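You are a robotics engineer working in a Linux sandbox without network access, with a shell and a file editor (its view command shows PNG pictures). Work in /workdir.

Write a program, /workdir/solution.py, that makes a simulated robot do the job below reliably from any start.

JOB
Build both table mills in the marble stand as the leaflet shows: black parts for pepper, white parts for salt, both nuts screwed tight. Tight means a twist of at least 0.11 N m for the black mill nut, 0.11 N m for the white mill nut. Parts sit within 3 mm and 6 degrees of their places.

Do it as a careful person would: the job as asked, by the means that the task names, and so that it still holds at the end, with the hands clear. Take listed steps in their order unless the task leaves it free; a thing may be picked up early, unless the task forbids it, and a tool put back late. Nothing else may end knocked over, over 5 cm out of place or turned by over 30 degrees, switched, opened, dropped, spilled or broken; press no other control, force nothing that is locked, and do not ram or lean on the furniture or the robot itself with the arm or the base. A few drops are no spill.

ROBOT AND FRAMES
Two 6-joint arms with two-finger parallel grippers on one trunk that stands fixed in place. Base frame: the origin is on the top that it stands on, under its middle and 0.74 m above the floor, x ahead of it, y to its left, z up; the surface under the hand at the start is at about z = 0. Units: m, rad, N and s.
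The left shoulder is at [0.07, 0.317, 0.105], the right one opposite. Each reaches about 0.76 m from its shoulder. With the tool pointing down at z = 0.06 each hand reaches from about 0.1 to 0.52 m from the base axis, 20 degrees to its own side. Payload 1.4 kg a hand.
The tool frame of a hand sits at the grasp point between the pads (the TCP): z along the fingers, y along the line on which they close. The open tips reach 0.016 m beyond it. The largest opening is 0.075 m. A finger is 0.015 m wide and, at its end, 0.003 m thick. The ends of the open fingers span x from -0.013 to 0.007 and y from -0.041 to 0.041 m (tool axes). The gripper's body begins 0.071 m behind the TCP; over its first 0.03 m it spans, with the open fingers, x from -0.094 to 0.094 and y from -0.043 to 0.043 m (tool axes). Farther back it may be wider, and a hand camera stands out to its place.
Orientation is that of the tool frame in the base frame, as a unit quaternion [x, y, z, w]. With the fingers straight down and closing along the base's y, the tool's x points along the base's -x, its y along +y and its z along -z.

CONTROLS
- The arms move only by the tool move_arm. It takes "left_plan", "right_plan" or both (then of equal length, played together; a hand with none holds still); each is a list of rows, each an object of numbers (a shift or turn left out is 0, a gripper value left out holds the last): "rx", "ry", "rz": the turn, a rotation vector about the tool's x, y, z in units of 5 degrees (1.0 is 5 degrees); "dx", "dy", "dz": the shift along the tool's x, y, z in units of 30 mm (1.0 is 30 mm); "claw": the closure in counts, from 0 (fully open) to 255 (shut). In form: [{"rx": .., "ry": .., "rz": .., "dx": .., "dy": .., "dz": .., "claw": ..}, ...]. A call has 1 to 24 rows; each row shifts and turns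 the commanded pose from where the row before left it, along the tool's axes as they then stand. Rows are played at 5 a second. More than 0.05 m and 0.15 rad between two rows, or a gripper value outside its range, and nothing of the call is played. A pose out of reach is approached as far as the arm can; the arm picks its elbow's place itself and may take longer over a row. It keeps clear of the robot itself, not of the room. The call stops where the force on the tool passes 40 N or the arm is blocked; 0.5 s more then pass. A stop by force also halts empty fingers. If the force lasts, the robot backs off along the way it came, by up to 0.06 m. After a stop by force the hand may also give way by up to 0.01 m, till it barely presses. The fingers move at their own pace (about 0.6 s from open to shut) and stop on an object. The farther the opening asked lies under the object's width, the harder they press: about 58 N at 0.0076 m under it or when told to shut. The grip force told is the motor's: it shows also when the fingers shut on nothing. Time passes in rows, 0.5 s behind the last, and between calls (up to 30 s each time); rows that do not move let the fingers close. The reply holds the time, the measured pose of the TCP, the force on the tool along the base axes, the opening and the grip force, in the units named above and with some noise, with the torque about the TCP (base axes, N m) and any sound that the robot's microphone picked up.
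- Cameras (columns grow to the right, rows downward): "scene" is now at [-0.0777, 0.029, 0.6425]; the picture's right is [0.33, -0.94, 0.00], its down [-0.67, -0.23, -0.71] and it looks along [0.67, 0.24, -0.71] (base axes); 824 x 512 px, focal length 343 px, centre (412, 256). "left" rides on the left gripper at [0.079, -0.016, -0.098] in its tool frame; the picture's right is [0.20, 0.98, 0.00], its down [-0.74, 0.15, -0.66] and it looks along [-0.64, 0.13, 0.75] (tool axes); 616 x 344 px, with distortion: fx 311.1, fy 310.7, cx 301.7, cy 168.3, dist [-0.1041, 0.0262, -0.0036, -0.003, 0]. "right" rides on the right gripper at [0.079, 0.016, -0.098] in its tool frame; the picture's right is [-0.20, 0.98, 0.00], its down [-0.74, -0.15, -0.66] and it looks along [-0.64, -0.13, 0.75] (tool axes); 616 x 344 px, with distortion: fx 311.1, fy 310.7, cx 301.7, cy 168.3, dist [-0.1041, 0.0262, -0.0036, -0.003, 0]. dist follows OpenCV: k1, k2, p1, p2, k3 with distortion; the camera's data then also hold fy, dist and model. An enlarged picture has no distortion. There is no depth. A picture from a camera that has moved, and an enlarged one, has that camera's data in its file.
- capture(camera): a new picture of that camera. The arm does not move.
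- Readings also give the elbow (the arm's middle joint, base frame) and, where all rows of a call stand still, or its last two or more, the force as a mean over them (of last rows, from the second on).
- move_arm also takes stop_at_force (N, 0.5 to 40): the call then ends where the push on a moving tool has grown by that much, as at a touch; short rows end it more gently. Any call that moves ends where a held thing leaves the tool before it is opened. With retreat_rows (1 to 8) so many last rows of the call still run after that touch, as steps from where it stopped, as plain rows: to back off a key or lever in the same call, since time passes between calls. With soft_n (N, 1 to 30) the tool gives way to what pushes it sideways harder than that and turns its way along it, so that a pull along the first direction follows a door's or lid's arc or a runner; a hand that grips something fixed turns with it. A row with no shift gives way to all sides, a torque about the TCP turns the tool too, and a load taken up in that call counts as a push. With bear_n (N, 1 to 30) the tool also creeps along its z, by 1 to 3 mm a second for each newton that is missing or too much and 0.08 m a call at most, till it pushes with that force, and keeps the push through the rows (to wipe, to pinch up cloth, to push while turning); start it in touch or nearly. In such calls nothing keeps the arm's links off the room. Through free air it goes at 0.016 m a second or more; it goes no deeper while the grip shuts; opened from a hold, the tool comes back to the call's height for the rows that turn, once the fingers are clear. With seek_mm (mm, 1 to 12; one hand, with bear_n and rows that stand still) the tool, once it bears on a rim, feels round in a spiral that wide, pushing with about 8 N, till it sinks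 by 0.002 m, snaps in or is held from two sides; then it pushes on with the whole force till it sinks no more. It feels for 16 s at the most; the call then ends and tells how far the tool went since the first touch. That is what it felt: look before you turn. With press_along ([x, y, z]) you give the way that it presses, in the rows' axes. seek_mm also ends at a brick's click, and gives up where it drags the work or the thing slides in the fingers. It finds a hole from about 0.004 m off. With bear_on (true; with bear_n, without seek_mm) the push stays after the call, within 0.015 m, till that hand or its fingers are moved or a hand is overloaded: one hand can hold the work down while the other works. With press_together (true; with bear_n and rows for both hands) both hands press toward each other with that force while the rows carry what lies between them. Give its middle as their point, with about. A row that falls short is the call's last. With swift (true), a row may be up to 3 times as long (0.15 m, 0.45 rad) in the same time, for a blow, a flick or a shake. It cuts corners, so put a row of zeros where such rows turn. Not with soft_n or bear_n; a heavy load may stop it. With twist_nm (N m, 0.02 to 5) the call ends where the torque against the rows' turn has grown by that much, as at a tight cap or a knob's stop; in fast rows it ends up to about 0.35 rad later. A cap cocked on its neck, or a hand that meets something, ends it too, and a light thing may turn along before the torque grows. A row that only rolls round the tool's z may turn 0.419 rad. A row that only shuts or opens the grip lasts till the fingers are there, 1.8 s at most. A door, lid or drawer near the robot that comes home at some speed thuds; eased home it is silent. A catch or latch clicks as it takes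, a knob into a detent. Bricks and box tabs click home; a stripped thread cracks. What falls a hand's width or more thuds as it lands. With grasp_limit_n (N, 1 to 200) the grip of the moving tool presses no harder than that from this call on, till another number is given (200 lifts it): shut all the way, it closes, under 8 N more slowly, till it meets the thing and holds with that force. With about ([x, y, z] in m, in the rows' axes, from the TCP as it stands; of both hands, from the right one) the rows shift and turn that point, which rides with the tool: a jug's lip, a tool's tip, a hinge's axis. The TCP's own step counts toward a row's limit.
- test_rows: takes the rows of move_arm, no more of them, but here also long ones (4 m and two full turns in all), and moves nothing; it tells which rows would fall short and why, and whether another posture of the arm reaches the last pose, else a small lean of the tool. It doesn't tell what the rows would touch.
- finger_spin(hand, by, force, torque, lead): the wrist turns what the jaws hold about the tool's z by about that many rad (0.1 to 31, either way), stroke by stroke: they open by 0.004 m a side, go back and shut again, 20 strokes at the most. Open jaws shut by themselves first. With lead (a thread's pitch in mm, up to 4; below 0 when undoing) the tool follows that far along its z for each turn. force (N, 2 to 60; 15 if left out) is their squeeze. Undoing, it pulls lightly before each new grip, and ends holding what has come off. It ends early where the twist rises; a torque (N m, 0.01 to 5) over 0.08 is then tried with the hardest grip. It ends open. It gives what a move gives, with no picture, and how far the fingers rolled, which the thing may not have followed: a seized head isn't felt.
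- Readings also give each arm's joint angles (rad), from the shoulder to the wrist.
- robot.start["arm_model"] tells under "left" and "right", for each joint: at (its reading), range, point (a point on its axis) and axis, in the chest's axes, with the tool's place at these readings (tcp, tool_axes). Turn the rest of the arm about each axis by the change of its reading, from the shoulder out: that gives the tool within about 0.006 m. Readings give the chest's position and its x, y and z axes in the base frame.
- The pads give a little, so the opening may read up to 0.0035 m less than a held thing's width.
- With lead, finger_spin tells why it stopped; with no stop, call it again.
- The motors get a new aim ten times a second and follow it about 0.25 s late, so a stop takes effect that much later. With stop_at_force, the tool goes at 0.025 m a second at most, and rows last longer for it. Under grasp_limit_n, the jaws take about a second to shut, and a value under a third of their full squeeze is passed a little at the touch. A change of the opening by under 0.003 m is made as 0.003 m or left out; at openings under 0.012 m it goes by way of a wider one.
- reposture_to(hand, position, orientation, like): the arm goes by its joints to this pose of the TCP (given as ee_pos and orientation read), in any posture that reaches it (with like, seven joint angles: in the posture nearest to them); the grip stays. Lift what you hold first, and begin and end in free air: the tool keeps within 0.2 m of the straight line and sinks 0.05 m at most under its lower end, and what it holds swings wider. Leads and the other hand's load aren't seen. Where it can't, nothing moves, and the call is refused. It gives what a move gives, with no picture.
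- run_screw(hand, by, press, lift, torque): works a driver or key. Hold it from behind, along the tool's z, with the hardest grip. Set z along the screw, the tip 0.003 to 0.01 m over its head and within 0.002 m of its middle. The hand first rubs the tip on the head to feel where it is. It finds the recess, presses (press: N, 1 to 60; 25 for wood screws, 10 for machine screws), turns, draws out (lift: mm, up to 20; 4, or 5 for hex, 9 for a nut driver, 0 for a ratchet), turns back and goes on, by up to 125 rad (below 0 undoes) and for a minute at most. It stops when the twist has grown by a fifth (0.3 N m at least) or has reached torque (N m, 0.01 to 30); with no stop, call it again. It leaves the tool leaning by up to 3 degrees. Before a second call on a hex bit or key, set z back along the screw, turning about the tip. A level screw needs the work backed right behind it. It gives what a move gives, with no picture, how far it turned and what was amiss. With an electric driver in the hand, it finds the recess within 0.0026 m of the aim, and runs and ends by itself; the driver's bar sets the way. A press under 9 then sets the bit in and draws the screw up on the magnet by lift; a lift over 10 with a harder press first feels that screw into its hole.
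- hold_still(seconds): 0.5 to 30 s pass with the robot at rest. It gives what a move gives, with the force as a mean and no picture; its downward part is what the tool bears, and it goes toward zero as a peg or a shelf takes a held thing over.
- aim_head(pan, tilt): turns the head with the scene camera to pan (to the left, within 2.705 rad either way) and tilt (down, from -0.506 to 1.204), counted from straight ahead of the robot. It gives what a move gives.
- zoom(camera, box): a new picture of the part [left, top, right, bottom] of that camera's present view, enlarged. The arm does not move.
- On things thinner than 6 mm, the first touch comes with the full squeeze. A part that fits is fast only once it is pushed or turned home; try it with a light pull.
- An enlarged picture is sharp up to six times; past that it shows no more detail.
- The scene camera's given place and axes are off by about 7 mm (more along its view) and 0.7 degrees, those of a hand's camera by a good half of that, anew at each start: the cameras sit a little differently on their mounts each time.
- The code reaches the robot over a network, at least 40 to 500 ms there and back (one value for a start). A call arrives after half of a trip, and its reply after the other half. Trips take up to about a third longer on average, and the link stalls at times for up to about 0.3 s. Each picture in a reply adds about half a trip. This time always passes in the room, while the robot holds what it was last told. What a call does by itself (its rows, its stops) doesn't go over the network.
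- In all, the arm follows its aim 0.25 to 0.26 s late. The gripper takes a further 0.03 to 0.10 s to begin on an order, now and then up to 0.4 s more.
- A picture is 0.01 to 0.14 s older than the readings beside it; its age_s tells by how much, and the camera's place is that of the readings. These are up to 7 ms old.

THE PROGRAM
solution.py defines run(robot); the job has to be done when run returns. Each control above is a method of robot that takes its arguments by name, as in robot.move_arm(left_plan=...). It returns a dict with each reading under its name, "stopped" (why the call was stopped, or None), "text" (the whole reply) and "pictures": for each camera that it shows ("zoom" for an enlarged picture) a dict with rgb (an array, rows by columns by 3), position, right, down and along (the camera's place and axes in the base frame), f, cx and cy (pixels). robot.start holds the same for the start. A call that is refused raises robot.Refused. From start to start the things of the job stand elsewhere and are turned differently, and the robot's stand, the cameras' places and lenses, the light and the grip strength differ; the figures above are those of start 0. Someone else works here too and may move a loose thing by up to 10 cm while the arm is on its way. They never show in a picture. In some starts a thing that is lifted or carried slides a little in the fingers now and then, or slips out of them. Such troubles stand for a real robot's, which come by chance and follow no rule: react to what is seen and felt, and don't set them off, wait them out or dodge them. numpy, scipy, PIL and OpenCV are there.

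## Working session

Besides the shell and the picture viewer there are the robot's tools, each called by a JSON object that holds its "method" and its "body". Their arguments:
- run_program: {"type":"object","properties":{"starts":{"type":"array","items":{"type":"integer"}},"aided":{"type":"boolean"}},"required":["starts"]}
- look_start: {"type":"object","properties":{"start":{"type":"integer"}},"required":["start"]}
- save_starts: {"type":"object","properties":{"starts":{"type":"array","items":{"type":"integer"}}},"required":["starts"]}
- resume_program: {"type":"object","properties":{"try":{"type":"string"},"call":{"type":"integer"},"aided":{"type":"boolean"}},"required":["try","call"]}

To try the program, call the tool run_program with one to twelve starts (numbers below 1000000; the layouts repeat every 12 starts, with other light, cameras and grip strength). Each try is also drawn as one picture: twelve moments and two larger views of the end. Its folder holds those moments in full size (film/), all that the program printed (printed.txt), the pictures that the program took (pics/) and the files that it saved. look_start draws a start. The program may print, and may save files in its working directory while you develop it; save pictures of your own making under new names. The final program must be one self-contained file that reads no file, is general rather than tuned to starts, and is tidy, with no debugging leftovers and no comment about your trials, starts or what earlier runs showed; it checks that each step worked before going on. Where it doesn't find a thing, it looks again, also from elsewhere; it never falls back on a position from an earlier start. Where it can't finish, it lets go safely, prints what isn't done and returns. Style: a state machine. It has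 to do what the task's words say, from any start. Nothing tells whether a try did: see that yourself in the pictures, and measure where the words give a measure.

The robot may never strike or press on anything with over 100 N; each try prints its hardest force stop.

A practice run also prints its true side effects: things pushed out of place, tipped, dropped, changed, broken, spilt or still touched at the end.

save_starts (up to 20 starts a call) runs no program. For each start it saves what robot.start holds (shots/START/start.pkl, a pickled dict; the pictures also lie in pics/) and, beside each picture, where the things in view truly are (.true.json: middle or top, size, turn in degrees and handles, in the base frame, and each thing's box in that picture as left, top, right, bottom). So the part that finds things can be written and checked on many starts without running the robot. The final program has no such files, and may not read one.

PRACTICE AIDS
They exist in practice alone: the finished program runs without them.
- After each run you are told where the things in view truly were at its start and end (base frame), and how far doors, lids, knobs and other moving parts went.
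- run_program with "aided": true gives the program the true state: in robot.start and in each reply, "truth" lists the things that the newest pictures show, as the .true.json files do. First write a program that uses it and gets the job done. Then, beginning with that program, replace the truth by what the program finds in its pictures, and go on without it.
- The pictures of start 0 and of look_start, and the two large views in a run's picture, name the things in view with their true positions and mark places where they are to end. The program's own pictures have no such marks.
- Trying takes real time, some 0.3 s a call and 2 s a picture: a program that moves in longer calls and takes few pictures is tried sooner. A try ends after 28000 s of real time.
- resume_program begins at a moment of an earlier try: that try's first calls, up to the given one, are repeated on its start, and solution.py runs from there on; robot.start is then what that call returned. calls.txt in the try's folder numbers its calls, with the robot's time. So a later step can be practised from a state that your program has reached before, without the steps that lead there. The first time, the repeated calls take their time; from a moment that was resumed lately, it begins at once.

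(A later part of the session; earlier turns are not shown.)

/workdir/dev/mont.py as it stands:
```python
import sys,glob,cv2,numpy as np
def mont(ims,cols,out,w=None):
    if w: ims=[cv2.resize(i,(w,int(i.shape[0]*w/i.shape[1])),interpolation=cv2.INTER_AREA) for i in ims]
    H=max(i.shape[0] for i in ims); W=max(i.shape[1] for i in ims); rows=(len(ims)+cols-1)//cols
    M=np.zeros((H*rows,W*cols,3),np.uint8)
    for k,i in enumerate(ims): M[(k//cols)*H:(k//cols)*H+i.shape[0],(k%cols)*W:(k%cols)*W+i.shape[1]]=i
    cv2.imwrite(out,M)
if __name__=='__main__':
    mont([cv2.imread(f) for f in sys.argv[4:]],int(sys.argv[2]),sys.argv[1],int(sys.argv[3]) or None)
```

```bash
cd /workdir/dev; sh jl.sh 036_start49 200 80; echo ------; sh jl.sh 036_start57 200 80; cat jl.sh g.sh rs.sh stub_inject.py
```

```text
[63 t14 ] PICK left black jar [243.2 66.8 74.] lean 0.5 open 0.075 hold 0.076
 recog 66 jar+1.0:0.75/0.83 jar+1.0:0.75/0.82 pale 0.33 det 0.22 off [-1.5 11.2 -7.1]
the jar of the pepper mill is in place
[118 t100 ] PICK left white jar [147.5 178.6 74.] lean 0.5 open 0.075 hold 0.076
 recog 121 jar+1.0:0.80/0.88 jar+1.0:0.80/0.87 pale 1.54 det 0.98 off [3.8 18.6 -5.8]
 INJECT 132 white jar row 2 at [170. 198.1 124.5]
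deliver: injected: the held thing left the tool
 changes 178 [('white jar', 0.57, ([134.7, 243.8, 31.5]), ([0.1, -1. , -0.3]))]
 UNMATCHED [('rock salt jar', ([133., 290., 26.]), 92)]
[182 t168 ] PICK left white jar [134.7 243.8 31.5] lying lean -0.39 open 0.026 hold 0.137
 recog 185 jar-0.3:0.49/0.31 jar+1.0:0.46/0.10 pale 1.0 det 0.56 off [3.9 15.5 2.3]
pick: the white jar is not where it was seen
 changes 226 [('white jar', 0.56, ([136.4, 267.4, 25.8]), ([0.3, 1. , -0.]))]
 UNMATCHED [('rock salt jar', ([133., 290., 26.]), 92)]
[229 t181 ] PICK left white jar [136.4 267.4 25.8] lying lean -0.41 open 0.026 hold 0.129
 recog 232 jar-0.0:0.45/0.49 jar+1.0:0.32/0.26 pale 1.27 det 1.16 off [-4.7 12. -2.6]
pick: the white jar is not where it was seen
 changes 274 [('white jar', 0.55, ([112.9, 232.2, 74.]), ([0., 0., 1.]))]
 UNMATCHED [('rock salt jar', ([133., 290., 26.]), 92)]
[277 t227 ] PICK right white jar [112.9 232.2 74.] lean 0.56 open 0.075 hold 0.076
 recog 280 jar+1.0:0.53/0.58 jar+1.0:0.52/0.58 pale 1.64 det 1.25 off [16. 10.1 -25.2]
pick: the white jar is not where it was seen
 changes 323 [('white jar', 0.53, ([111.1, 247.2, 74.]), ([0., 0., 1.]))]
 UNMATCHED [('rock salt jar', ([133., 290., 26.]), 92)]
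[327 t310 ] PICK right white jar [111.1 247.2 74.] lean 0.8 open 0.068 hold 0.076
 recog 330 jar+1.0:0.51/0.57 jar+1.0:0.49/0.54 pale 1.39 det 1.52 off [24.2 18.1 -30.1]
pick: the white jar is not where it was seen
 changes 373 [('white jar', 0.44, ([148.5, 252.3, 23.3]), ([0.2, 1. , -0.]))]
 UNMATCHED [('rock salt jar', ([133., 290., 26.]), 92)]
[376 t322 ] PICK left white jar [148.5 252.3 23.3] lying lean -0.29 open 0.026 hold 0.131
 recog 379 jar-0.0:0.46/0.50 jar+1.0:0.45/0.41 pale 1.77 det 1.56 off [-17. 10.2 1.6]
pick: the white jar is not where it was seen
 changes 422 []
 UNMATCHED [('rock salt jar', ([133., 290., 26.]), 92)]
 S 441
 refused 447 ll
[447 t447 ] PICK left white jar [126.6 302.5 20.] lying lean -0.04 side 0.36 open 0.018 hold 0.137
 recog 450 jar-0.0:0.73/0.47 jar+1.0:0.19/0.09 pale 1.3 det 0.85 off [2.9 -18.2 -5.1]
pick: the white jar is not where it was seen
 changes 494 []
 UNMATCHED [('rock salt jar', ([133., 290., 26.]), 92)]
 S 510 525
[528 t559 ] PICK left white jar [132.5 284.6 35.6] lying lean -0.4 side 0.29 open 0.018 hold 0.134
 recog 531 jar-0.1:0.70/0.73 jar+1.0:0.24/0.09 pale 1.84 det 1.19 off [12. -5.6 0.9]
pick: the left arm stopped in row 4 (left hand): the held thing left the tool
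 changes 584 [('white jar', 0.48, ([92.6, 232. , 74.]), ([0., 0., 1.]))]
 UNMATCHED [('rock salt jar', ([123., 295., 25.]), 92)]
[588 t624 ] PICK right white jar [92.6 232. 74.] lean 0.8 open 0.068 hold 0.076
 recog 591 jar+1.0:0.42/0.46 jar+1.0:0.39/0.43 pale 1.73 det 1.14 off [28.7 17.4 -20.9]
pick: the white jar is not where it was seen
 changes 630 [('white jar', 0.5, ([121.8, 257.2, 31.8]), ([0.5, 0.8, -0.3]))]
 UNMATCHED [('rock salt jar', ([123., 295., 25.]), 92)]
[633 t635 ] PICK left white jar [121.8 257.2 31.8] lying lean -0.35 side 0.01 open 0.018 hold 0.132
 recog 636 jar-0.3:0.53/0.54 jar+1.0:0.49/0.38 pale 1.36 det 1.83 off [-4.9 0.9 0.9]
pick: the white jar is not where it was seen
 changes 679 []
 UNMATCHED [('rock salt jar', ([123., 295., 25.]), 92)]
 S 698
 refused 707 rrll
[707 t754 ] PICK left white jar [127. 277.3 38.7] lying lean -0.21 side 0.45 open 0.03 hold 0.001
 shove white jar [27.5 47.6 0.]
 recog 710 jar-0.3:0.62/0.55 jar+1.0:0.32/0.34 pale 1.84 det 1.26 off [-9.8 8.1 11.4]
 UNMATCHED [('rock salt jar', ([123., 295., 25.]), 92)]
choose: neither hand can get at the white jar
 changes 830 []
 UNMATCHED [('rock salt jar', ([123., 295., 25.]), 92)]
 S 846
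 refused 850 lrrllllllllllllllllllllllllllllllllllllllllllllllll
[850 t854 ] PICK right white jar [131.2 241.4 74.] lean 0.71 open 0.068 hold 0.076
 recog 853 jar+1.0:0.48/0.53 jar+1.0:0.44/0.48 pale 1.6 det 1.13 off [9.3 6.9 -17.6]
pick: the white jar is not where it was seen
 changes 893 []
 UNMATCHED [('rock salt jar', ([123., 294., 25.]), 92)]
 S 911 925 944
 UNMATCHED [('rock salt jar', ([123., 294., 25.]), 92)]
[990 t1018 ] PICK right white jar [134.1 264.3 40.1] lying lean 0.65 open 0.026 hold 0.128
 recog 993 jar+0.3:0.32/0.35 jar+1.0:0.31/0.32 pale 1.44 det 0.81 off [-25.5 -6.9 -3.3]
pick: the white jar is not where it was seen
 changes 1035 []
 UNMATCHED [('rock salt jar', ([123., 294., 25.]), 92)]
------
[47 t13 ] PICK left black jar [365.9 26.8 74.] lean 0.5 open 0.075 hold 0.076
 recog 50 jar+1.0:0.75/0.83 jar+1.0:0.75/0.82 pale 0.32 det 0.37 off [-3.5 -11.1 5.9]
 INJECT 63 black jar row 10 at [334.2 317.7 141.8]
deliver: injected: the held thing left the tool
 changes 114 []
 UNMATCHED [('peppercorn jar', ([199., 162., 26.]), 92)]
check: the jar is not seen on the pepper mill
 changes 179 []
[183 t128 ] PICK left black jar [199.8 162.8 25.4] lying lean 0.04 side 0.23 open 0.018 hold 0.138
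 recog 186 jar-0.0:0.69/0.72 jar+1.0:0.39/0.39 pale 0.6 det 0.71 off [-10.2 -11.8 0.4]
 changes 238 []
[242 t179 ] PICK left black jar [250.8 -82.9 74.] lean 0.5 open 0.075 hold 0.076
 recog 245 jar+1.0:0.67/0.74 jar+1.0:0.67/0.74 pale 0.33 det 0.49 off [-8.1 -12.2 8.6]
the jar of the pepper mill is in place
[289 t225 ] PICK left white jar [219.6 49.3 74.] lean 0.5 open 0.075 hold 0.076
 recog 292 jar+1.0:0.83/0.91 jar+1.0:0.83/0.91 pale 1.67 det 0.53 off [-8. -12.5 7.3]
the jar of the salt mill is in place
[337 t273 ] PICK left steel spring [533.3 459.1 8.] lean 0.35 open 0.033 hold 0.011
 recog 340 spring+1.0:0.76/0.75 spring+0.0:0.68/0.66 spring+1.0:0.59/0.56 spring+0.0:0.44/0.39 pale 1.3 det 1.97 off [6.5 5.1 -0.8]
the spring of the pepper mill is in place
[385 t323 ] PICK left steel spring [392. 133.5 8.] lean 0.54 open 0.033 hold 0.011
 recog 388 spring+1.0:0.82/0.81 spring+1.0:0.82/0.81 spring-0.0:0.73/0.71 spring+0.0:0.49/0.45 pale 1.09 det 1.99 off [-6.9 -8.8 -4.4]
the spring of the salt mill is in place
[438 t379 ] PICK left black ring [294. 440.5 12.] lean 0.35 open 0.054 hold 0.012
 recog 441 ring+1.0:0.87/0.93 ring+1.0:0.87/0.93 nut+1.0:0.38/0.35 nut-1.0:0.33/0.29 pale 0.17 det 0.45 off [4.7 5. 2.5]
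the ring of the pepper mill is in place
 S 499
[503 t449 ] PICK left white ring [124.5 389.3 12.] lean -0.29 side -0.06 open 0.046 hold 0.012
 recog 506 ring+1.0:0.95/1.01 ring+1.0:0.95/1.01 nut-1.0:0.77/0.76 cone+1.0:0.45/0.41 pale 2.52 det 1.28 off [-0.5 1.1 -2.7]
 INJECT 517 white ring row 10 at [238. 270.5 150.2]
deliver: injected: the held thing left the tool
[542 t473 ] PICK left white ring [259.1 336.3 12.] lean 0.32 side -0.3 open 0.046 hold 0.012
 recog 545 ring+1.0:0.92/0.98 ring+1.0:0.92/0.98 cone+1.0:0.42/0.39 nut-1.0:0.41/0.39 pale 1.74 det 0.91 off [2.6 1.3 5.3]
the ring of the salt mill is in place
[591 t530 ] PICK left black cone [237.2 445.2 10.] lean 0.35 open 0.043 hold 0.009
 recog 594 cone+1.0:0.82/0.83 cone+1.0:0.82/0.83 nut-1.0:0.55/0.54 nut+1.0:0.50/0.48 pale 0.23 det 0.55 off [3.5 4.9 0.1]
the cone of the pepper mill is in place
[641 t582 ] PICK left white cone [223.8 119.5 10.] lean 0.32 open 0.043 hold 0.009
 recog 644 cone+1.0:0.85/0.87 cone+1.0:0.86/0.87 nut-1.0:0.62/0.62 nut+1.0:0.52/0.51 pale 2.05 det 0.91 off [-5.9 -12.1 4.4]
pick: the white cone was lost from sight
[667 t597 ] PICK left white cone [165.3 158.2 10.] lean 0.3 open 0.043 hold 0.009
 recog 670 cone+1.0:0.77/0.78 cone+1.0:0.76/0.78 nut-1.0:0.60/0.60 nut+1.0:0.57/0.56 pale 2.08 det 0.88 off [-5.5 -14.4 4.5]
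the cone of the salt mill is in place
[726 t662 ] PICK left steel crown [110.5 -90.4 25.] lean 0.37 open 0.074 hold 0.025
 recog 729 crown+1.0:0.88/0.95 crown+1.0:0.87/0.95 crown-1.0:0.62/0.65 pale 1.43 det 0.34 off [-12.5 -13.2 11.2]
 INJECT 740 steel crown row 22 at [325.8 328.9 232.2]
deliver: injected: the held thing left the tool
 UNMATCHED [('steel mill crown', ([138., 330., 26.]), 89)]
check: the crown is not seen on the pepper mill
 changes 795 []
 UNMATCHED [('steel mill crown', ([138., 330., 26.]), 89)]
[798 t734 ] PICK left steel crown [497.6 -123.9 25.] lean 0.64 open 0.074 hold 0.025
 recog 801 crown+1.0:0.85/0.92 crown+1.0:0.85/0.92 crown-1.0:0.66/0.70 pale 1.03 det 0.39 off [-7. -8.8 8.3]
the crown of the pepper mill is in place
 S 858 874
choose: neither hand can get at the steel crown
 changes 900 []
 UNMATCHED [('steel mill crown', ([138., 330., 26.]), 89)]
 S 913
choose: neither hand can get at the steel crown
 changes 937 []
 UNMATCHED [('steel mill crown', ([138., 330., 26.]), 89)]
 S 947
choose: neither hand can get at the steel crown
 changes 968 []
 UNMATCHED [('steel mill crown', ([138., 330., 26.]), 89)]
 S 980
choose: neither hand can get at the steel crown
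 changes 999 []
 UNMATCHED [('steel mill crown', ([138., 330., 26.]), 89)]
 S 1011
choose: neither hand can get at the steel crown
 changes 1034 []
 UNMATCHED [('steel mill crown', ([138., 330., 26.]), 89)]
 S 1044
choose: neither hand can get at the steel crown
 changes 1065 []
 UNMATCHED [('steel mill crown', ([138., 330., 26.]), 89)]
 S 1077
 refused 1081 lllllllllll
#!/bin/sh
# jl.sh RUN [cols] [max]: recovery-related lines
grep -E "PICK|INJECT|UNMATCH|changes|recog|^[a-z_]+: |shove|in place|search |Error|END|does not|not done|refused" /workdir/runs/$1*/log.txt | sed 's/  */ /g; s/\[ /[/g; s/ \]/]/g; s/array//g; s/cpu[0-9]*//; s/ side -*0.0 / /' | awk '/^ search/{if(!s)printf " S"; printf " %s",$2; s=1; next}{if(s)print ""; s=0; print}' | cut -c1-${2:-150} | head -${3:-60}
#!/bin/sh
# g.sh RUN from to [cols]: compact log between call numbers
awk -v a=$2 -v b=$3 '{n=$1; if($1=="stop"||$1=="look"||$1=="grip"||$1=="stroke"||$1=="recog"||$1=="!"||$1=="search"||$1=="peck")n=$2; gsub(/\[/,"",n); if(n+0>0)c=n+0; if(c>=a&&c<=b)print}' /workdir/runs/$1*/log.txt | sed 's/  */ /g; s/\[ /[/g; s/ \]/]/g; s/the force on the tool chan/F/' | cut -c1-${4:-150}
#!/bin/sh
# rs.sh RUN N [extra OPT] : writes a resume stub
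cat > /workdir/solution.py <<F
import sys; sys.path.insert(0,'/workdir/dev')
import mill, dbg, traceback
dbg.OPT.update(pkl=True,snap=True,cap=$2+${4:-700},$3)
def run(robot):
    try: dbg.resume(robot,'$1',$2)
    except Exception as e: dbg.print(traceback.format_exc()); print(repr(e))
    finally: dbg.print(dbg.now(),'END')
F
import sys; sys.path.insert(0,'/workdir/dev')
import mill, dbg, traceback, resource
dbg.OPT.update(pkl=False,snap=True,cap=2400,drop={k:.3 for k in mill.STEPS},most={k:1 for k in mill.STEPS},only_to_mill=False,share=(.1,1.))
def run(robot):
    try: mill.run(robot)
    except Exception as e: dbg.print(traceback.format_exc()); print(repr(e))
    finally: dbg.print(dbg.now(),resource.getrusage(resource.RUSAGE_SELF).ru_maxrss//1024,'MB END')
```

```bash
cd /workdir/dev; ls ../runs/036_start49* | head -20; ls ../runs/036_start49*/film | head -20; cat ovs.py pics.py; cat dbg.py
```

```text
calls.txt
film
film.png
log.txt
ov
pics
printed.txt
snap
solution.py
00_0s.png
01_41s.png
02_89s.png
03_162s.png
04_255s.png
05_399s.png
06_589s.png
07_726s.png
08_899s.png
09_1174s.png
10_1456s.png
11_1782s.png
import sys,glob,cv2,os
from mont import mont
run,cols,w=sys.argv[1],int(sys.argv[2]),int(sys.argv[3]); sel=[]
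F=sorted(glob.glob(f'/workdir/runs/{run}*/ov/*.jpg'),key=lambda f:int(f.split('_')[-1][:-4]))
for a in sys.argv[4:]:
    lo,hi=(a.split('-')*2)[:2]
    sel+=[f for f in F if int(lo)<=int(os.path.basename(f)[:4])<=int(hi)]
mont([cv2.imread(f) for f in sel],cols,'/tmp/a.png',w or None)
"""pics.py RUN cols width calls... : raw pictures by call number"""
import sys,glob,cv2,os,json,numpy as np
from mont import mont
def picfiles(run):
    R=glob.glob(f'/workdir/runs/{run}*')[0]
    F=[f for f in sorted(glob.glob(R+'/pics/*.png'),key=lambda f:int(os.path.basename(f).split('_')[0])) if not os.path.basename(f).startswith('000')]
    L=[int(l.split()[0]) for l in open(R+'/calls.txt') if l[0].isdigit() and l.split()[3] in('zoom','capture')]
    return dict(zip(L[::-1],F[::-1]))
if __name__=='__main__':
    P=picfiles(sys.argv[1]); ims=[]
    for a in sys.argv[4:]:
        lo,hi=(a.split('-')*2)[:2]
        for n in range(int(lo),int(hi)+1):
            if n in P:
                im=(255*(cv2.imread(P[n])/255.)**(1/1.3)).astype(np.uint8); cv2.putText(im,str(n),(4,18),0,.7,(255,255,0),2); ims.append(cv2.resize(im,(824,512)) if im.shape[1]==824 else cv2.copyMakeBorder(cv2.resize(im,(824,460)),0,52,0,0,0))
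    mont(ims,int(sys.argv[2]),'/tmp/a.png',int(sys.argv[3]) or None)
"""dev hooks: prints states, fits and truth; saves overlays."""
import time, pickle, numpy as np, cv2, mill, traceback, os
from mill import *
np.set_printoptions(precision=1,suppress=True,linewidth=190)
import builtins
LOGF=open('log.txt','w')
def print(*a,**k): builtins.print(*a,**k,file=LOGF,flush=True)
mill.print=print
REF=[]; T={}; LINK=[None]; NC=[0]; PIC=[0]; OPT=dict(overlay=True,pkl=False,verbose=True)
NAME={'peppercorn jar':('jar','black'),'rock salt jar':('jar','white')}
def kc(o):
    n=o['name'].split()
    if o['name'] in NAME: return NAME[o['name']]
    if n[-1] in STEPS and 'thumb' not in n: return n[-1],'steel' if n[-1] in STEEL else n[0]
_call=Link.call
def call(self,control,**a):
    LINK[0]=self; NC[0]+=1
    if NC[0]>OPT.get('cap',1e9): raise RuntimeError('cap')
    r=_call(self,control,**a)
    if control in('zoom','capture'):
        T['last']=r.get('truth')
        if 'all' in T: T['all'].update({(o['name'],tuple(np.round(o['centre'],2))):o for o in r.get('truth') or []})
    elif control!='test_rows' and any(w in r.get('text','') for w in('reach','meet','thud','crack','click')):
        print('   !',NC[0],[l for l in r['text'].split('\n') if any(w in l for w in('reach','meet','thud','crack','click'))])
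    if control=='move_arm' and r.get('stopped') and OPT['verbose']:
        h='left' if 'left_plan' in a else 'right'
        print('      stop',NC[0],r['stopped'][11:].replace('(left hand)','')[:34],np.array(r[h+'_wrist_force']))
    return r
Link.call=call
def now(): return f"[{NC[0]} t{LINK[0].readings.get('time',0):.0f} cpu{time.process_time():.0f}]" if LINK[0] else '[]'
def draw(view,fits,txt):
    if not OPT['overlay']: return
    im=(255*(view.rgb[:,:,::-1]/255.)**(1/1.4)).astype(np.uint8).copy()
    for k,f in enumerate(fits):
        if f is None: continue
        for u in view.project(f.edges(f.pose)[0]):
            x,y=int(round(u[0])),int(round(u[1]))
            if 0<=x<im.shape[1]-1 and 0<=y<im.shape[0]-1: im[y:y+2,x:x+2]=[(0,255,0),(255,0,255),(0,255,255)][k%3]
    cv2.putText(im,f'{NC[0]} {txt}',(4,14),0,.5,(255,255,0)); os.makedirs('ov',exist_ok=True); cv2.imwrite(f'ov/{NC[0]:04d}_{PIC[0]}.jpg',im,[cv2.IMWRITE_JPEG_QUALITY,88]); PIC[0]+=1
    if OPT['pkl']: pickle.dump(dict(rgb=view.rgb.astype(np.uint8),eye=view.eye,axes=view.axes,f=view.f,centre=view.centre,truth=T.get('last'),poses=[f and (f.guess.p,f.guess.R,f.pose.p,f.pose.R) for f in fits],txt=txt),open(f'ov/{NC[0]:04d}_{PIC[0]-1}.pkl','wb'))
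def wrap_method(cls,name):
    def deco(f):
        old=getattr(cls,name)
        def new(self,*a,**k): return f(old,self,*a,**k)
        new.__name__=name; setattr(cls,name,new)
    return deco
for st in 'wake survey choose search pick deliver fit_in check regrip screw inspect recover give_up'.split():
    @wrap_method(Job,st)
    def _(old,self,st=st):
        if st not in('choose','fit_in','check'): print(now(),st.upper(),*( [(g:=self.grasp).arm.name,g.thing,g.thing.middle*1000,'lying' if g.thing.lying else '' if g.thing.upright else 'upside', 'lean',round(np.arcsin(-g.pose.R[2,0]),2),'side',round(np.arcsin(g.pose.R[2,1]),2),'open',round(g.opening,3),'hold',round(g.thing.pose.local(g.pose.point(TIPS))[2],3)] if st=='pick' else []))
        r=old(self)
        if st in('survey','search'):
            w=self.world
            print('    stand',w.stand.p[:2]*1000,np.degrees(bearing(w.stand.R[:,0])).round(),'lack',less(w.wanted(),w.loose),'clutter',len(w.clutter),' '.join(f"{t.kind[:2]}{t.colour[0]}{t.score:.2f}{'' if t.upright else 'L' if t.lying else 'U'}" for t in w.loose))
        return r
def true_rel(g):
    L=T.get('last')
    if not L: return None
    jars=[o for o in L if kc(o)==('jar',g.mill.colour)]
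    parts=[o for o in L if kc(o) and kc(o)[0]==g.kind]
    if g.kind=='jar':
        st=[o for o in L if o['name']=='marble mill stand']
        if not st or not jars: return None
        S=Pose(at_height(st[0]['centre'],0),rot(UP*np.radians(st[0]['yaw'])))
        W=min((S.point(w*vec(1,s,1)) for w in WELLS for s in(1,-1)),key=lambda w:norm(w-g.mill.well))
        return np.r_[(np.array(jars[0]['centre'])-W-UP*.074)*1000,jars[0]['tilt']]
    if not jars or not parts: return None
    j=np.array(jars[0]['centre']); o=min(parts,key=lambda o:norm(np.array(o['centre'])-j-UP*.08))
    return np.r_[(np.array(o['centre'])-j+UP*(.074-g.part.height/2))*1000,o['tilt'],jars[0]['tilt']]
@wrap_method(Gauge,'find_mill')
def _(old,self,camera,expected):
    r=old(self,camera,expected)
    if r is None: print('      no mill in',camera.name,NC[0])
    return r
def log(self,camera,base,part):
    hand=self.__dict__.pop('hand',None)
    if base: draw(base.view,[base,part and (part if part.view is base.view else None)] if hand is None else [base,part,hand],f'{camera.name} {self.kind} {base.score:.2f} {part.score if part else 0:.2f}')
    self.txt=getattr(self,'txt','')
    if base and part:
        p=base.pose.inverse()*part.pose
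        self.txt+=f' {camera.name[0]}{p.on_axis(self.part.height/2)*1000-UP*self.part.height*500}{base.score:.2f}/{part.score:.2f}'
        if hand: self.txt+=f' h{hand.score:.2f}{(base.pose.local(part.guess.on_axis(self.part.height/2))-UP*self.part.height/2)*1000}'
    elif base: self.txt+=f' {camera.name[0]} nopart'
    t=true_rel(self)
    if t is not None: self.tr=t
Gauge.log=log
@wrap_method(Gauge,'read')
def _(old,self,resting=None):
    self.txt=''; self.tr=None; e=self.expected() if resting is None else None
    p=old(self,resting)
    if e: self.txt+=f' e{e.on_axis(self.part.height/2)*1000-UP*self.part.height*500}'
    if OPT['verbose']: print('     ',NC[0],'G',p.on_axis(self.part.height/2)*1000-UP*self.part.height*500,f'{np.degrees(angle_between(p.axis,UP)):.1f}','true',self.tr,self.txt)
    return p
@wrap_method(Picker,'recognise')
def _(old,self,arm,thing):
    try: return old(self,arm,thing)
    finally:
        F=self.fits
        draw(F[0][1].view,[F[0][1]],f'recog {F[0][0]} {F[0][1].score:.2f}')
        print('    recog',NC[0],' '.join(f"{k}{f.pose.axis[2]:+.1f}:{f.score:.2f}/{f.evidence:.2f}" for k,f in F[:4]),'pale',round(F[0][1].paleness(),2),'det',round(F[0][1].detail().mean(),2),'off',(F[0][1].pose.on_axis(F[0][1].shape.height/2)-thing.middle)*1000)
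@wrap_method(Picker,'look')
def _(old,self,arm,shape,guess,*a,**k):
    f=old(self,arm,shape,guess,*a,**k); draw(f.view,[f],f'look {f.score:.2f}')
    if OPT['verbose']: print('      look',NC[0],f'{f.score:.2f} d{f.detail().mean():.1f}',arm.pose.local(f.pose.p)*1000)
    return f
@wrap_method(Arm,'review_grip')
def _(old,self,*a):
    g=self.grip; f=old(self,*a)
    if f: draw(f.view,[f],f'grip {f.score:.2f}')
    if OPT['verbose'] and (not a or not f or norm(g.p-self.grip.p)>.0015): print('      grip',NC[0],g.p*1000,'->',self.grip.p*1000,self.grip.axis,'w',self.opening,f and round(f.score,2))
    return f
def relyaw():
    L=T.get('last') or []; N=[o for o in L if kc(o) and kc(o)[0]=='nut' and o['centre'][2]>.1]
    return [(o['name'][0],(o['yaw']-j['yaw'])%360,j['yaw']) for o in N for j in L if kc(j)==('jar',kc(o)[1])]
Fitter.report=lambda self,h,firm,stopped: print('    stroke',NC[0],round(h*1000,2),round(firm),stopped,round(getattr(self,'turned',0),2),self.arm.reading('wrist_force'),self.arm.reading('wrist_torque').tolist(),relyaw())
@wrap_method(Scout,'search')
def _(old,self):
    n=len(self.blind); t=time.process_time(); r=old(self); print('    search',NC[0],r,n,'->',len(self.blind),[str(t) for t in self.world.loose[-2:]],round(time.process_time()-t,1)); return r
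# ---- snapshots for resume
@wrap_method(Job,'choose')
def _(old,self):
    L=self.crew.link; r,L.robot=L.robot,None; rd=L.readings; L.readings={k:v for k,v in rd.items() if k not in('pictures','arm_model')}
    g,self.scout.last_glance=self.scout.last_glance,None
    os.makedirs('snap',exist_ok=True)
    ft,self.scout.first_tones=self.scout.first_tones,None
    if not os.path.exists('snap/first.npy') and ft is not None: np.save('snap/first.npy',ft.astype(np.float16))
    if OPT.get('snap') and 'wake' not in self.__dict__: pickle.dump(self,open(f'snap/{NC[0]}.pkl','wb'))
    L.robot=r; L.readings=rd; self.scout.last_glance=g; self.scout.first_tones=ft
    return old(self)
def resume(robot,run,n,state='choose'):
    import glob
    job=pickle.load(open(glob.glob(f'/workdir/runs/{run}*/snap/{n}.pkl')[0],'rb')); job.crew.link.robot=robot; NC[0]=n; LINK[0]=job.crew.link
    F=glob.glob(f'/workdir/runs/{run}*/snap/first.npy'); job.scout.first_tones=np.load(F[0]).astype(np.float32) if F else None
    job.scout.unchanged=lambda: (job.scout.__dict__.pop('unchanged'),setattr(job.scout,'last_glance',job.scout.glance()),True)[2]
    job.wake=getattr(job,state); Job.run(job)
@wrap_method(Aim,'note')
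def _(old,self,spot,play,passed):
    old(self,spot,play,passed); print('      peck',NC[0],'ok' if passed else 'MISS',spot[:2]*1000,'play',round(play*1000,2),'next',self.best(play)[:2]*1000)
@wrap_method(Picker,'shove')
def _(old,self,thing):
    print('    shove',thing.thing,thing.stroke*1000); return old(self,thing)
@wrap_method(Arm,'reaches')
def _(old,self,poses):
    r=old(self,poses)
    if not r: REF.append(self.name[0])
    elif REF: print('    refused',NC[0],''.join(REF)); REF.clear()
    return r
@wrap_method(Fitter,'watch')
def _(old,self,gauge):
    old(self,gauge)
    if len(gauge.vantages)!=1: print('    watch',NC[0],[c.name for c in gauge.cameras],len(gauge.vantages))
@wrap_method(HandCamera,'with_bearings')
def _(old,self,*a):
    c=old(self,*a); print('    bearings',NC[0],self.name,np.degrees(rotvec_of(c.error.R))); return c


# ---- fault injection: OPT['drop']={kind:probability}; drops the load somewhere along the carry
RNG=np.random.default_rng(); DROPS={}
@wrap_method(Arm,'sweep')
def _(old,self,postures):
    t=self.load
    if t is None or RNG.random()>=OPT.get('drop',{}).get(t.kind,0) or DROPS.get(t.kind,0)>=OPT.get('most',{}).get(t.kind,2) or (OPT.get('only_to_mill') and not T.get('to_mill')): return old(self,postures)
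    DROPS[t.kind]=DROPS.get(t.kind,0)+1
    rows=[]; self.play=lambda r: rows.extend(r); old(self,postures); del self.play
    n=max(1,int(len(rows)*RNG.uniform(*OPT.get('share',(.1,1.0))))); rows=rows[:n]
    k=max(0,n-3); rows[k]=dict(rows[k],**self.claw_row(min(self.opening+.012,.075)))
    try: self.play(rows)
    except Trouble: pass
    print('  INJECT',NC[0],t,'row',n,'at',self.pose.p*1000); self.link.call('hold_still',seconds=1.0); self.play([self.claw_row(0)])
    raise Trouble('injected: the held thing left the tool')
@wrap_method(Fitter,'approach')
def _(old,self,*a):
    T['to_mill']=True
    try: return old(self,*a)
    finally: T['to_mill']=False
@wrap_method(Survey,'run_on_changes')
def _(old,self,*a):
    n=len(self.things); old(self,*a); print('    changes',NC[0],[(str(t),round(float(t.score),2),t.middle*1000,t.pose.axis) for t in self.things[n:]])
@wrap_method(Scout,'survey')
def _(old,self):
    T['all']={}; old(self)
    odd=[o for o in T['all'].values() if kc(o) and o['centre'][2]<.08 and not any((t.kind,t.colour)==kc(o) and norm(t.middle-o['centre'])<.02 and abs(np.degrees(np.arccos(np.clip(t.pose.axis[2],-1,1)))-o['tilt'])%180<30 for t in self.world.loose)]
    if odd: print('    UNMATCHED',[(o['name'],np.array(o['centre'])*1000,o['tilt']) for o in odd])
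    T.pop('all')

@wrap_method(Job,'pick')
def _(old,self):
    if self.grasp.thing.kind==OPT.get('until'): raise RuntimeError('until')
    return old(self)
```

```bash
cd /workdir/dev; python pics.py 036_start49 3 540 449 450 530 531 709 710; cp /tmp/a.png /tmp/b.png; python pics.py 036_start57 3 540 845-874; ls ../runs/036_start57*/film
```

```text
00_0s.png
01_44s.png
02_90s.png
03_142s.png
04_234s.png
05_367s.png
06_571s.png
07_705s.png
08_873s.png
09_1084s.png
10_1333s.png
11_1570s.png
```

View /tmp/b.png

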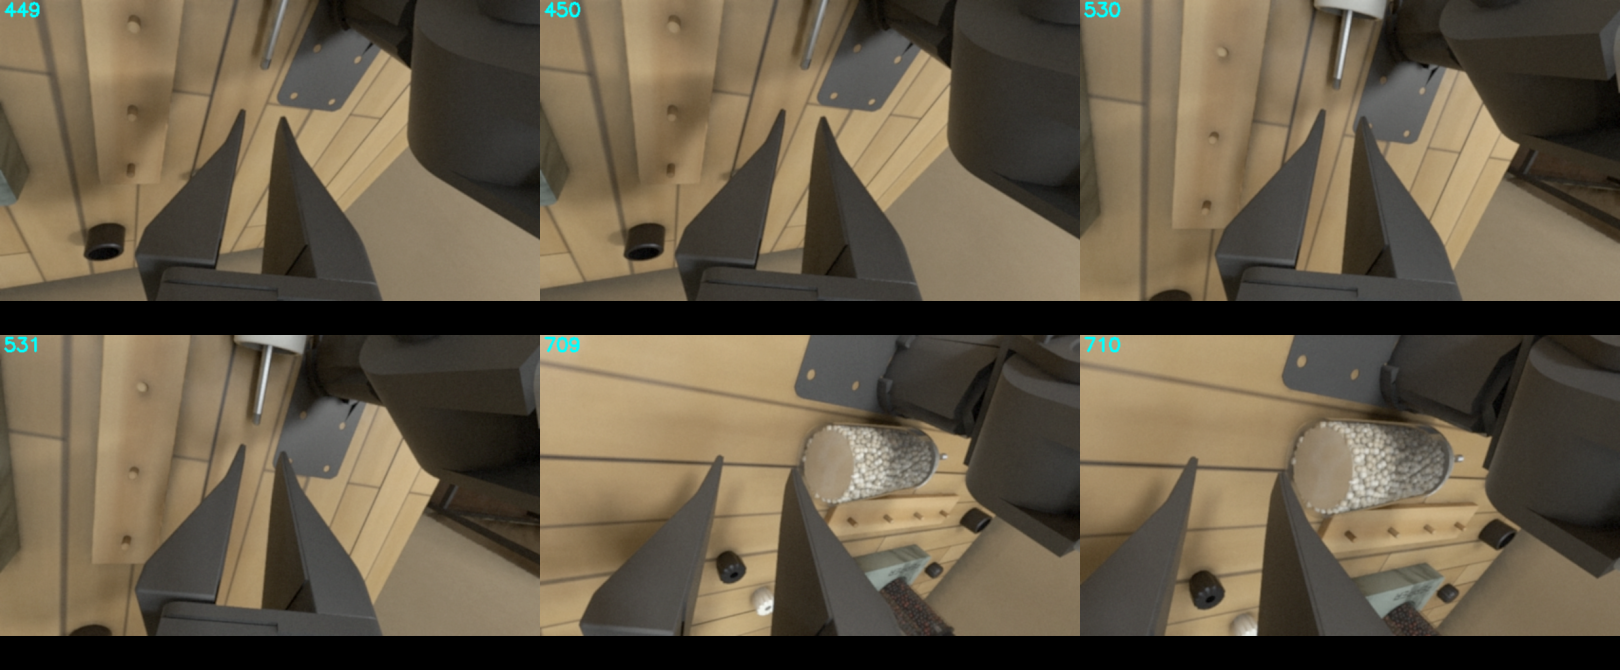

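View /tmp/a.png

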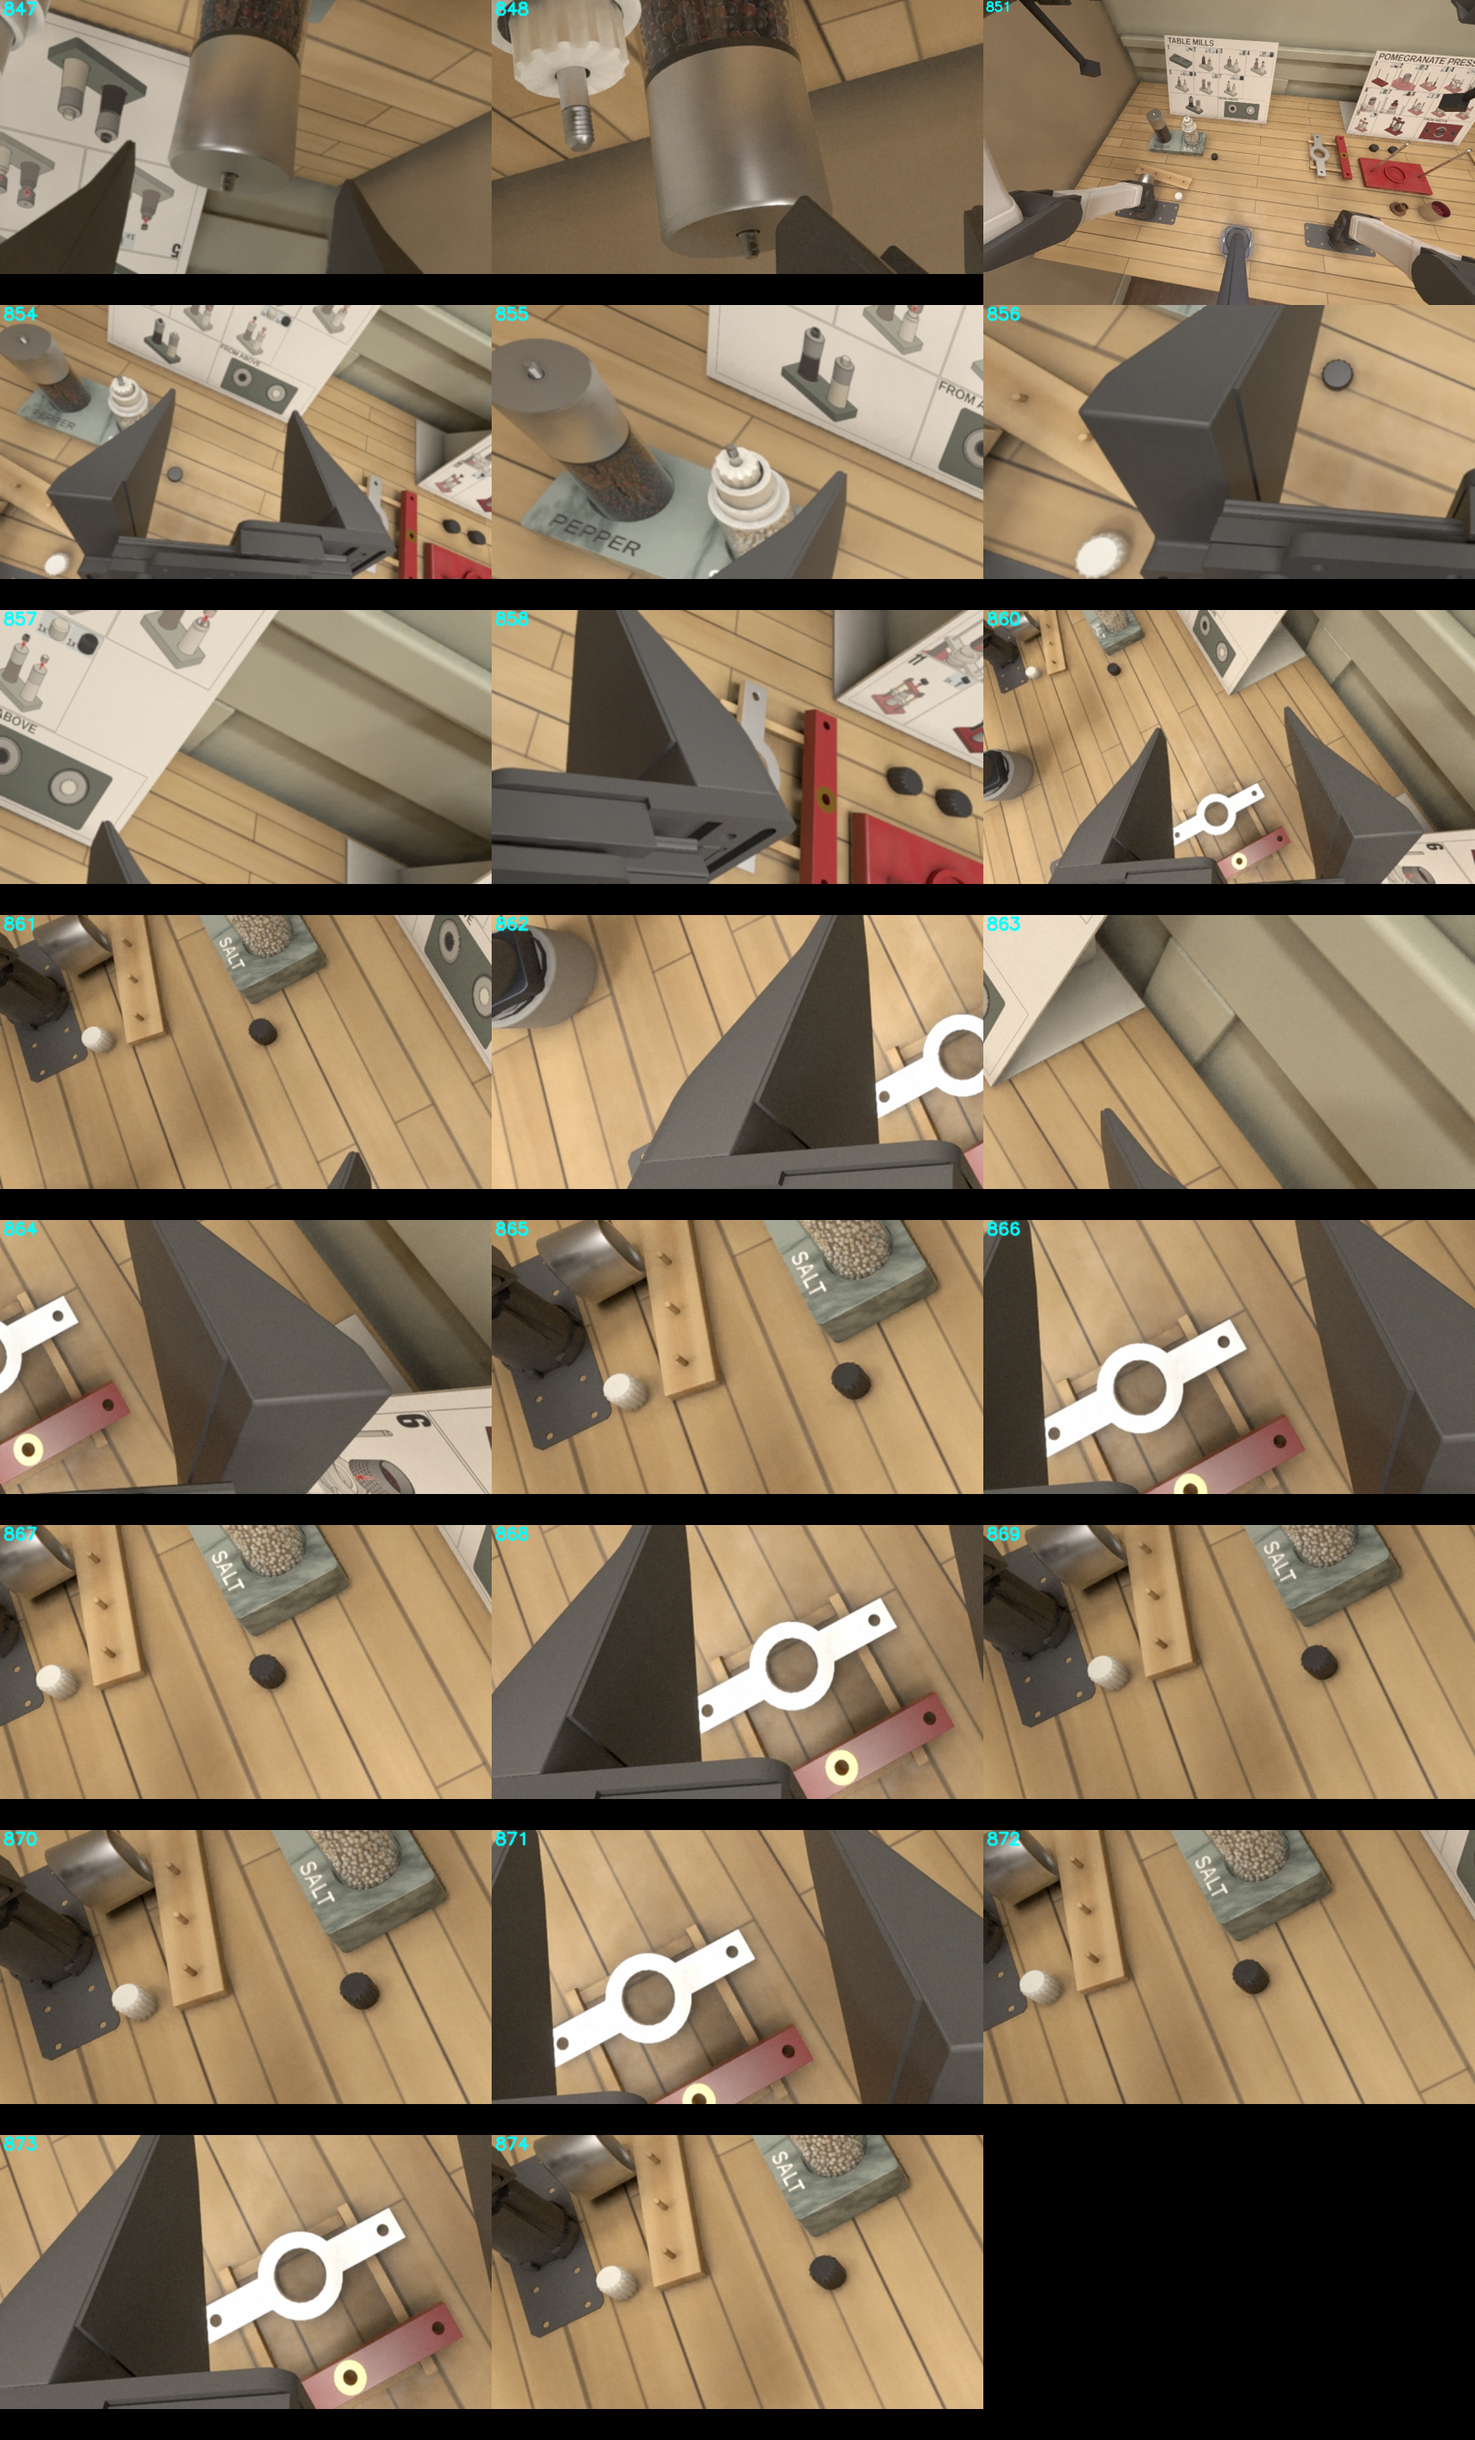

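```bash
cd /workdir/dev; cat ed.py build.sh t35.py; ls ../runs/036_start57*/snap ../runs/036_start49*/snap; grep -n "search\|stand" ../runs/036_start57*/log.txt | sed -n '1,30p' | cut -c1-200
```

```text
def sub(f,a,b,n=1):
    f='/workdir/dev/'+f; s=open(f).read(); assert s.count(a)>=1,(f,a); open(f,'w').write(s.replace(a,b) if n==0 else s.replace(a,b,n))
def between(f,a,b,new):
    f='/workdir/dev/'+f; s=open(f).read(); i=s.index(a); j=s.index(b,i) if b else len(s); open(f,'w').write(s[:i]+new+s[j:])
#!/bin/sh
cd /workdir/dev && cat p[0-9]_*.py > mill.py && grep -v '#DBG' mill.py > final.py
import pickle,numpy as np,mill,time,sys
from mill import *
np.set_printoptions(precision=3,suppress=True,linewidth=170)
for f,kind in (('027_start2/snap/1029','nut'),('027_start0/snap/228','jar'),('027_start0/snap/40','jar'),('027_start0/snap/40','spring')):
    j=pickle.load(open(f'/workdir/runs/{f}.pkl','rb')); w=j.world
    t=[t for t in w.loose if t.kind==kind][0]; w.clutter=[(s,p) for s,p in w.clutter if s.gap(p,t.middle)>.005]; print(f,t,t.middle,t.pose.axis)
    for arm in j.crew.arms:
      for holds in holds_on(t):
        for cr in (False,True):
            t0=time.time(); G=j.picker.grasps(arm,t,w.mills[0],holds,cr)
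            print('  ',arm.name,holds,cr,len(G),round(time.time()-t0,1),[(round(float(c),2),round(float(np.arcsin(-g.pose.R[2,0])),2),round(float(np.arcsin(g.pose.R[2,1])),2),round(float(t.pose.local(g.pose.point(TIPS))[2]),3)) for c,g in G[:3]])
    t0=time.time(); G=j.picker.push_offs(j.crew.left,t); print('   push',len(G),round(time.time()-t0,1),[(round(float(c),2),g.stroke) for c,g in G[:3]])
../runs/036_start49/snap:
1036.pkl
1054.pkl
1102.pkl
1118.pkl
115.pkl
1168.pkl
1183.pkl
1244.pkl
1257.pkl
1311.pkl
1326.pkl
1338.pkl
1392.pkl
1421.pkl
1464.pkl
1505.pkl
1513.pkl
1559.pkl
1614.pkl
1645.pkl
179.pkl
227.pkl
275.pkl
324.pkl
374.pkl
423.pkl
441.pkl
495.pkl
525.pkl
585.pkl
61.pkl
631.pkl
680.pkl
698.pkl
741.pkl
831.pkl
846.pkl
894.pkl
944.pkl
987.pkl
first.npy

../runs/036_start57/snap:
1000.pkl
1011.pkl
1035.pkl
1044.pkl
1066.pkl
1077.pkl
1085.pkl
1109.pkl
1121.pkl
1144.pkl
115.pkl
1153.pkl
1175.pkl
1186.pkl
1208.pkl
1217.pkl
1239.pkl
1258.pkl
1281.pkl
1293.pkl
1316.pkl
1327.pkl
1358.pkl
1387.pkl
1410.pkl
1420.pkl
1443.pkl
1452.pkl
1474.pkl
1485.pkl
1507.pkl
1526.pkl
1548.pkl
1559.pkl
1581.pkl
1592.pkl
1614.pkl
1637.pkl
1670.pkl
180.pkl
239.pkl
286.pkl
333.pkl
382.pkl
434.pkl
45.pkl
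488.pkl
499.pkl
540.pkl
588.pkl
638.pkl
665.pkl
722.pkl
759.pkl
796.pkl
849.pkl
874.pkl
901.pkl
913.pkl
938.pkl
947.pkl
969.pkl
980.pkl
first.npy
3:    stand [330.5 273.1] -87.0 lack [('ring', 'white')] clutter 10 crs0.86 crs0.80 jaw0.91 jab0.80 nub0.86 cow0.86 cob0.81 nuw0.94 rib0.92 sps0.77 sps0.78
18:    stand [330.5 273.2] -87.0 lack [('ring', 'white')] clutter 12 crs0.86 crs0.80 jaw0.91 nub0.86 cob0.81 nuw0.93 cow0.83 rib0.92 sps0.74 sps0.79
23:    stand [330.5 273.1] -87.0 lack [('ring', 'white')] clutter 10 crs0.86 crs0.80 jaw0.90 nub0.86 cob0.81 nuw0.93 cow0.83 rib0.90 sps0.74 sps0.78 jab0.70L
35:    stand [330.5 273.1] -87.0 lack [('ring', 'white')] clutter 9 crs0.86 jab0.83 crs0.80 jaw0.91 nub0.86 cow0.86 cob0.81 nuw0.93 rib0.92 sps0.74 sps0.78
133:    search 499 True 1017 -> 805 ['white nut', 'white ring'] 5.0
134:    stand [330.5 273.1] -87.0 lack [] clutter 9 crs0.86 crs0.80 nub0.86 cow0.86 cob0.81 nuw0.93 riw0.91
146:    stand [330.5 273.3] -87.0 lack [] clutter 10 crs0.86 crs0.80 nub0.86 cow0.88 cob0.80 nuw0.93 riw0.94
187:    stand [330.5 273.3] -87.0 lack [] clutter 11 crs0.86 crs0.80 nub0.86 cow0.93 nuw0.93
222:    stand [330.5 273.3] -87.0 lack [] clutter 10 crs0.86 nub0.86 nuw0.93
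230:    stand [330.5 273.3] -87.0 lack [('crown', 'steel')] clutter 10 crs0.86 nub0.86 nuw0.93
251:    search 858 True 837 -> 693 ['black nut', 'white nut'] 5.0
253:    search 874 True 693 -> 604 ['white nut', 'steel crown'] 13.4
254:    stand [330.5 273.3] -87.0 lack [] clutter 10 nub0.86 nuw0.93 crs0.72L
260:    stand [330.5 273.3] -87.0 lack [('crown', 'steel')] clutter 10 nub0.86 nuw0.93
263:    search 913 True 804 -> 753 ['white nut', 'steel crown'] 5.4
264:    stand [330.5 273.3] -87.0 lack [] clutter 10 nub0.86 nuw0.93 crs0.76L
270:    stand [330.6 273.3] -87.0 lack [('crown', 'steel')] clutter 10 nub0.86 nuw0.93
273:    search 947 True 805 -> 668 ['white nut', 'steel crown'] 4.0
274:    stand [330.6 273.3] -87.0 lack [] clutter 10 nub0.86 nuw0.93 crs0.82L
280:    stand [330.5 273.3] -87.0 lack [('crown', 'steel')] clutter 9 nub0.86 nuw0.93
283:    search 980 True 803 -> 706 ['white nut', 'steel crown'] 5.3
284:    stand [330.5 273.3] -87.0 lack [] clutter 9 nub0.86 nuw0.93 crs0.58L
290:    stand [330.5 273.3] -87.0 lack [('crown', 'steel')] clutter 9 nub0.86 nuw0.93
293:    search 1011 True 804 -> 613 ['white nut', 'steel crown'] 5.5
294:    stand [330.5 273.3] -87.0 lack [] clutter 9 nub0.86 nuw0.93 crs0.71L
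300:    stand [330.5 273.3] -87.0 lack [('crown', 'steel')] clutter 10 nub0.86 nuw0.93
303:    search 1044 True 803 -> 615 ['white nut', 'steel crown'] 4.5
304:    stand [330.5 273.3] -87.0 lack [] clutter 10 nub0.86 nuw0.93 crs0.71L
310:    stand [330.5 273.3] -87.0 lack [('crown', 'steel')] clutter 10 nub0.86 nuw0.93
313:    search 1077 True 804 -> 689 ['white nut', 'steel crown'] 5.4
```

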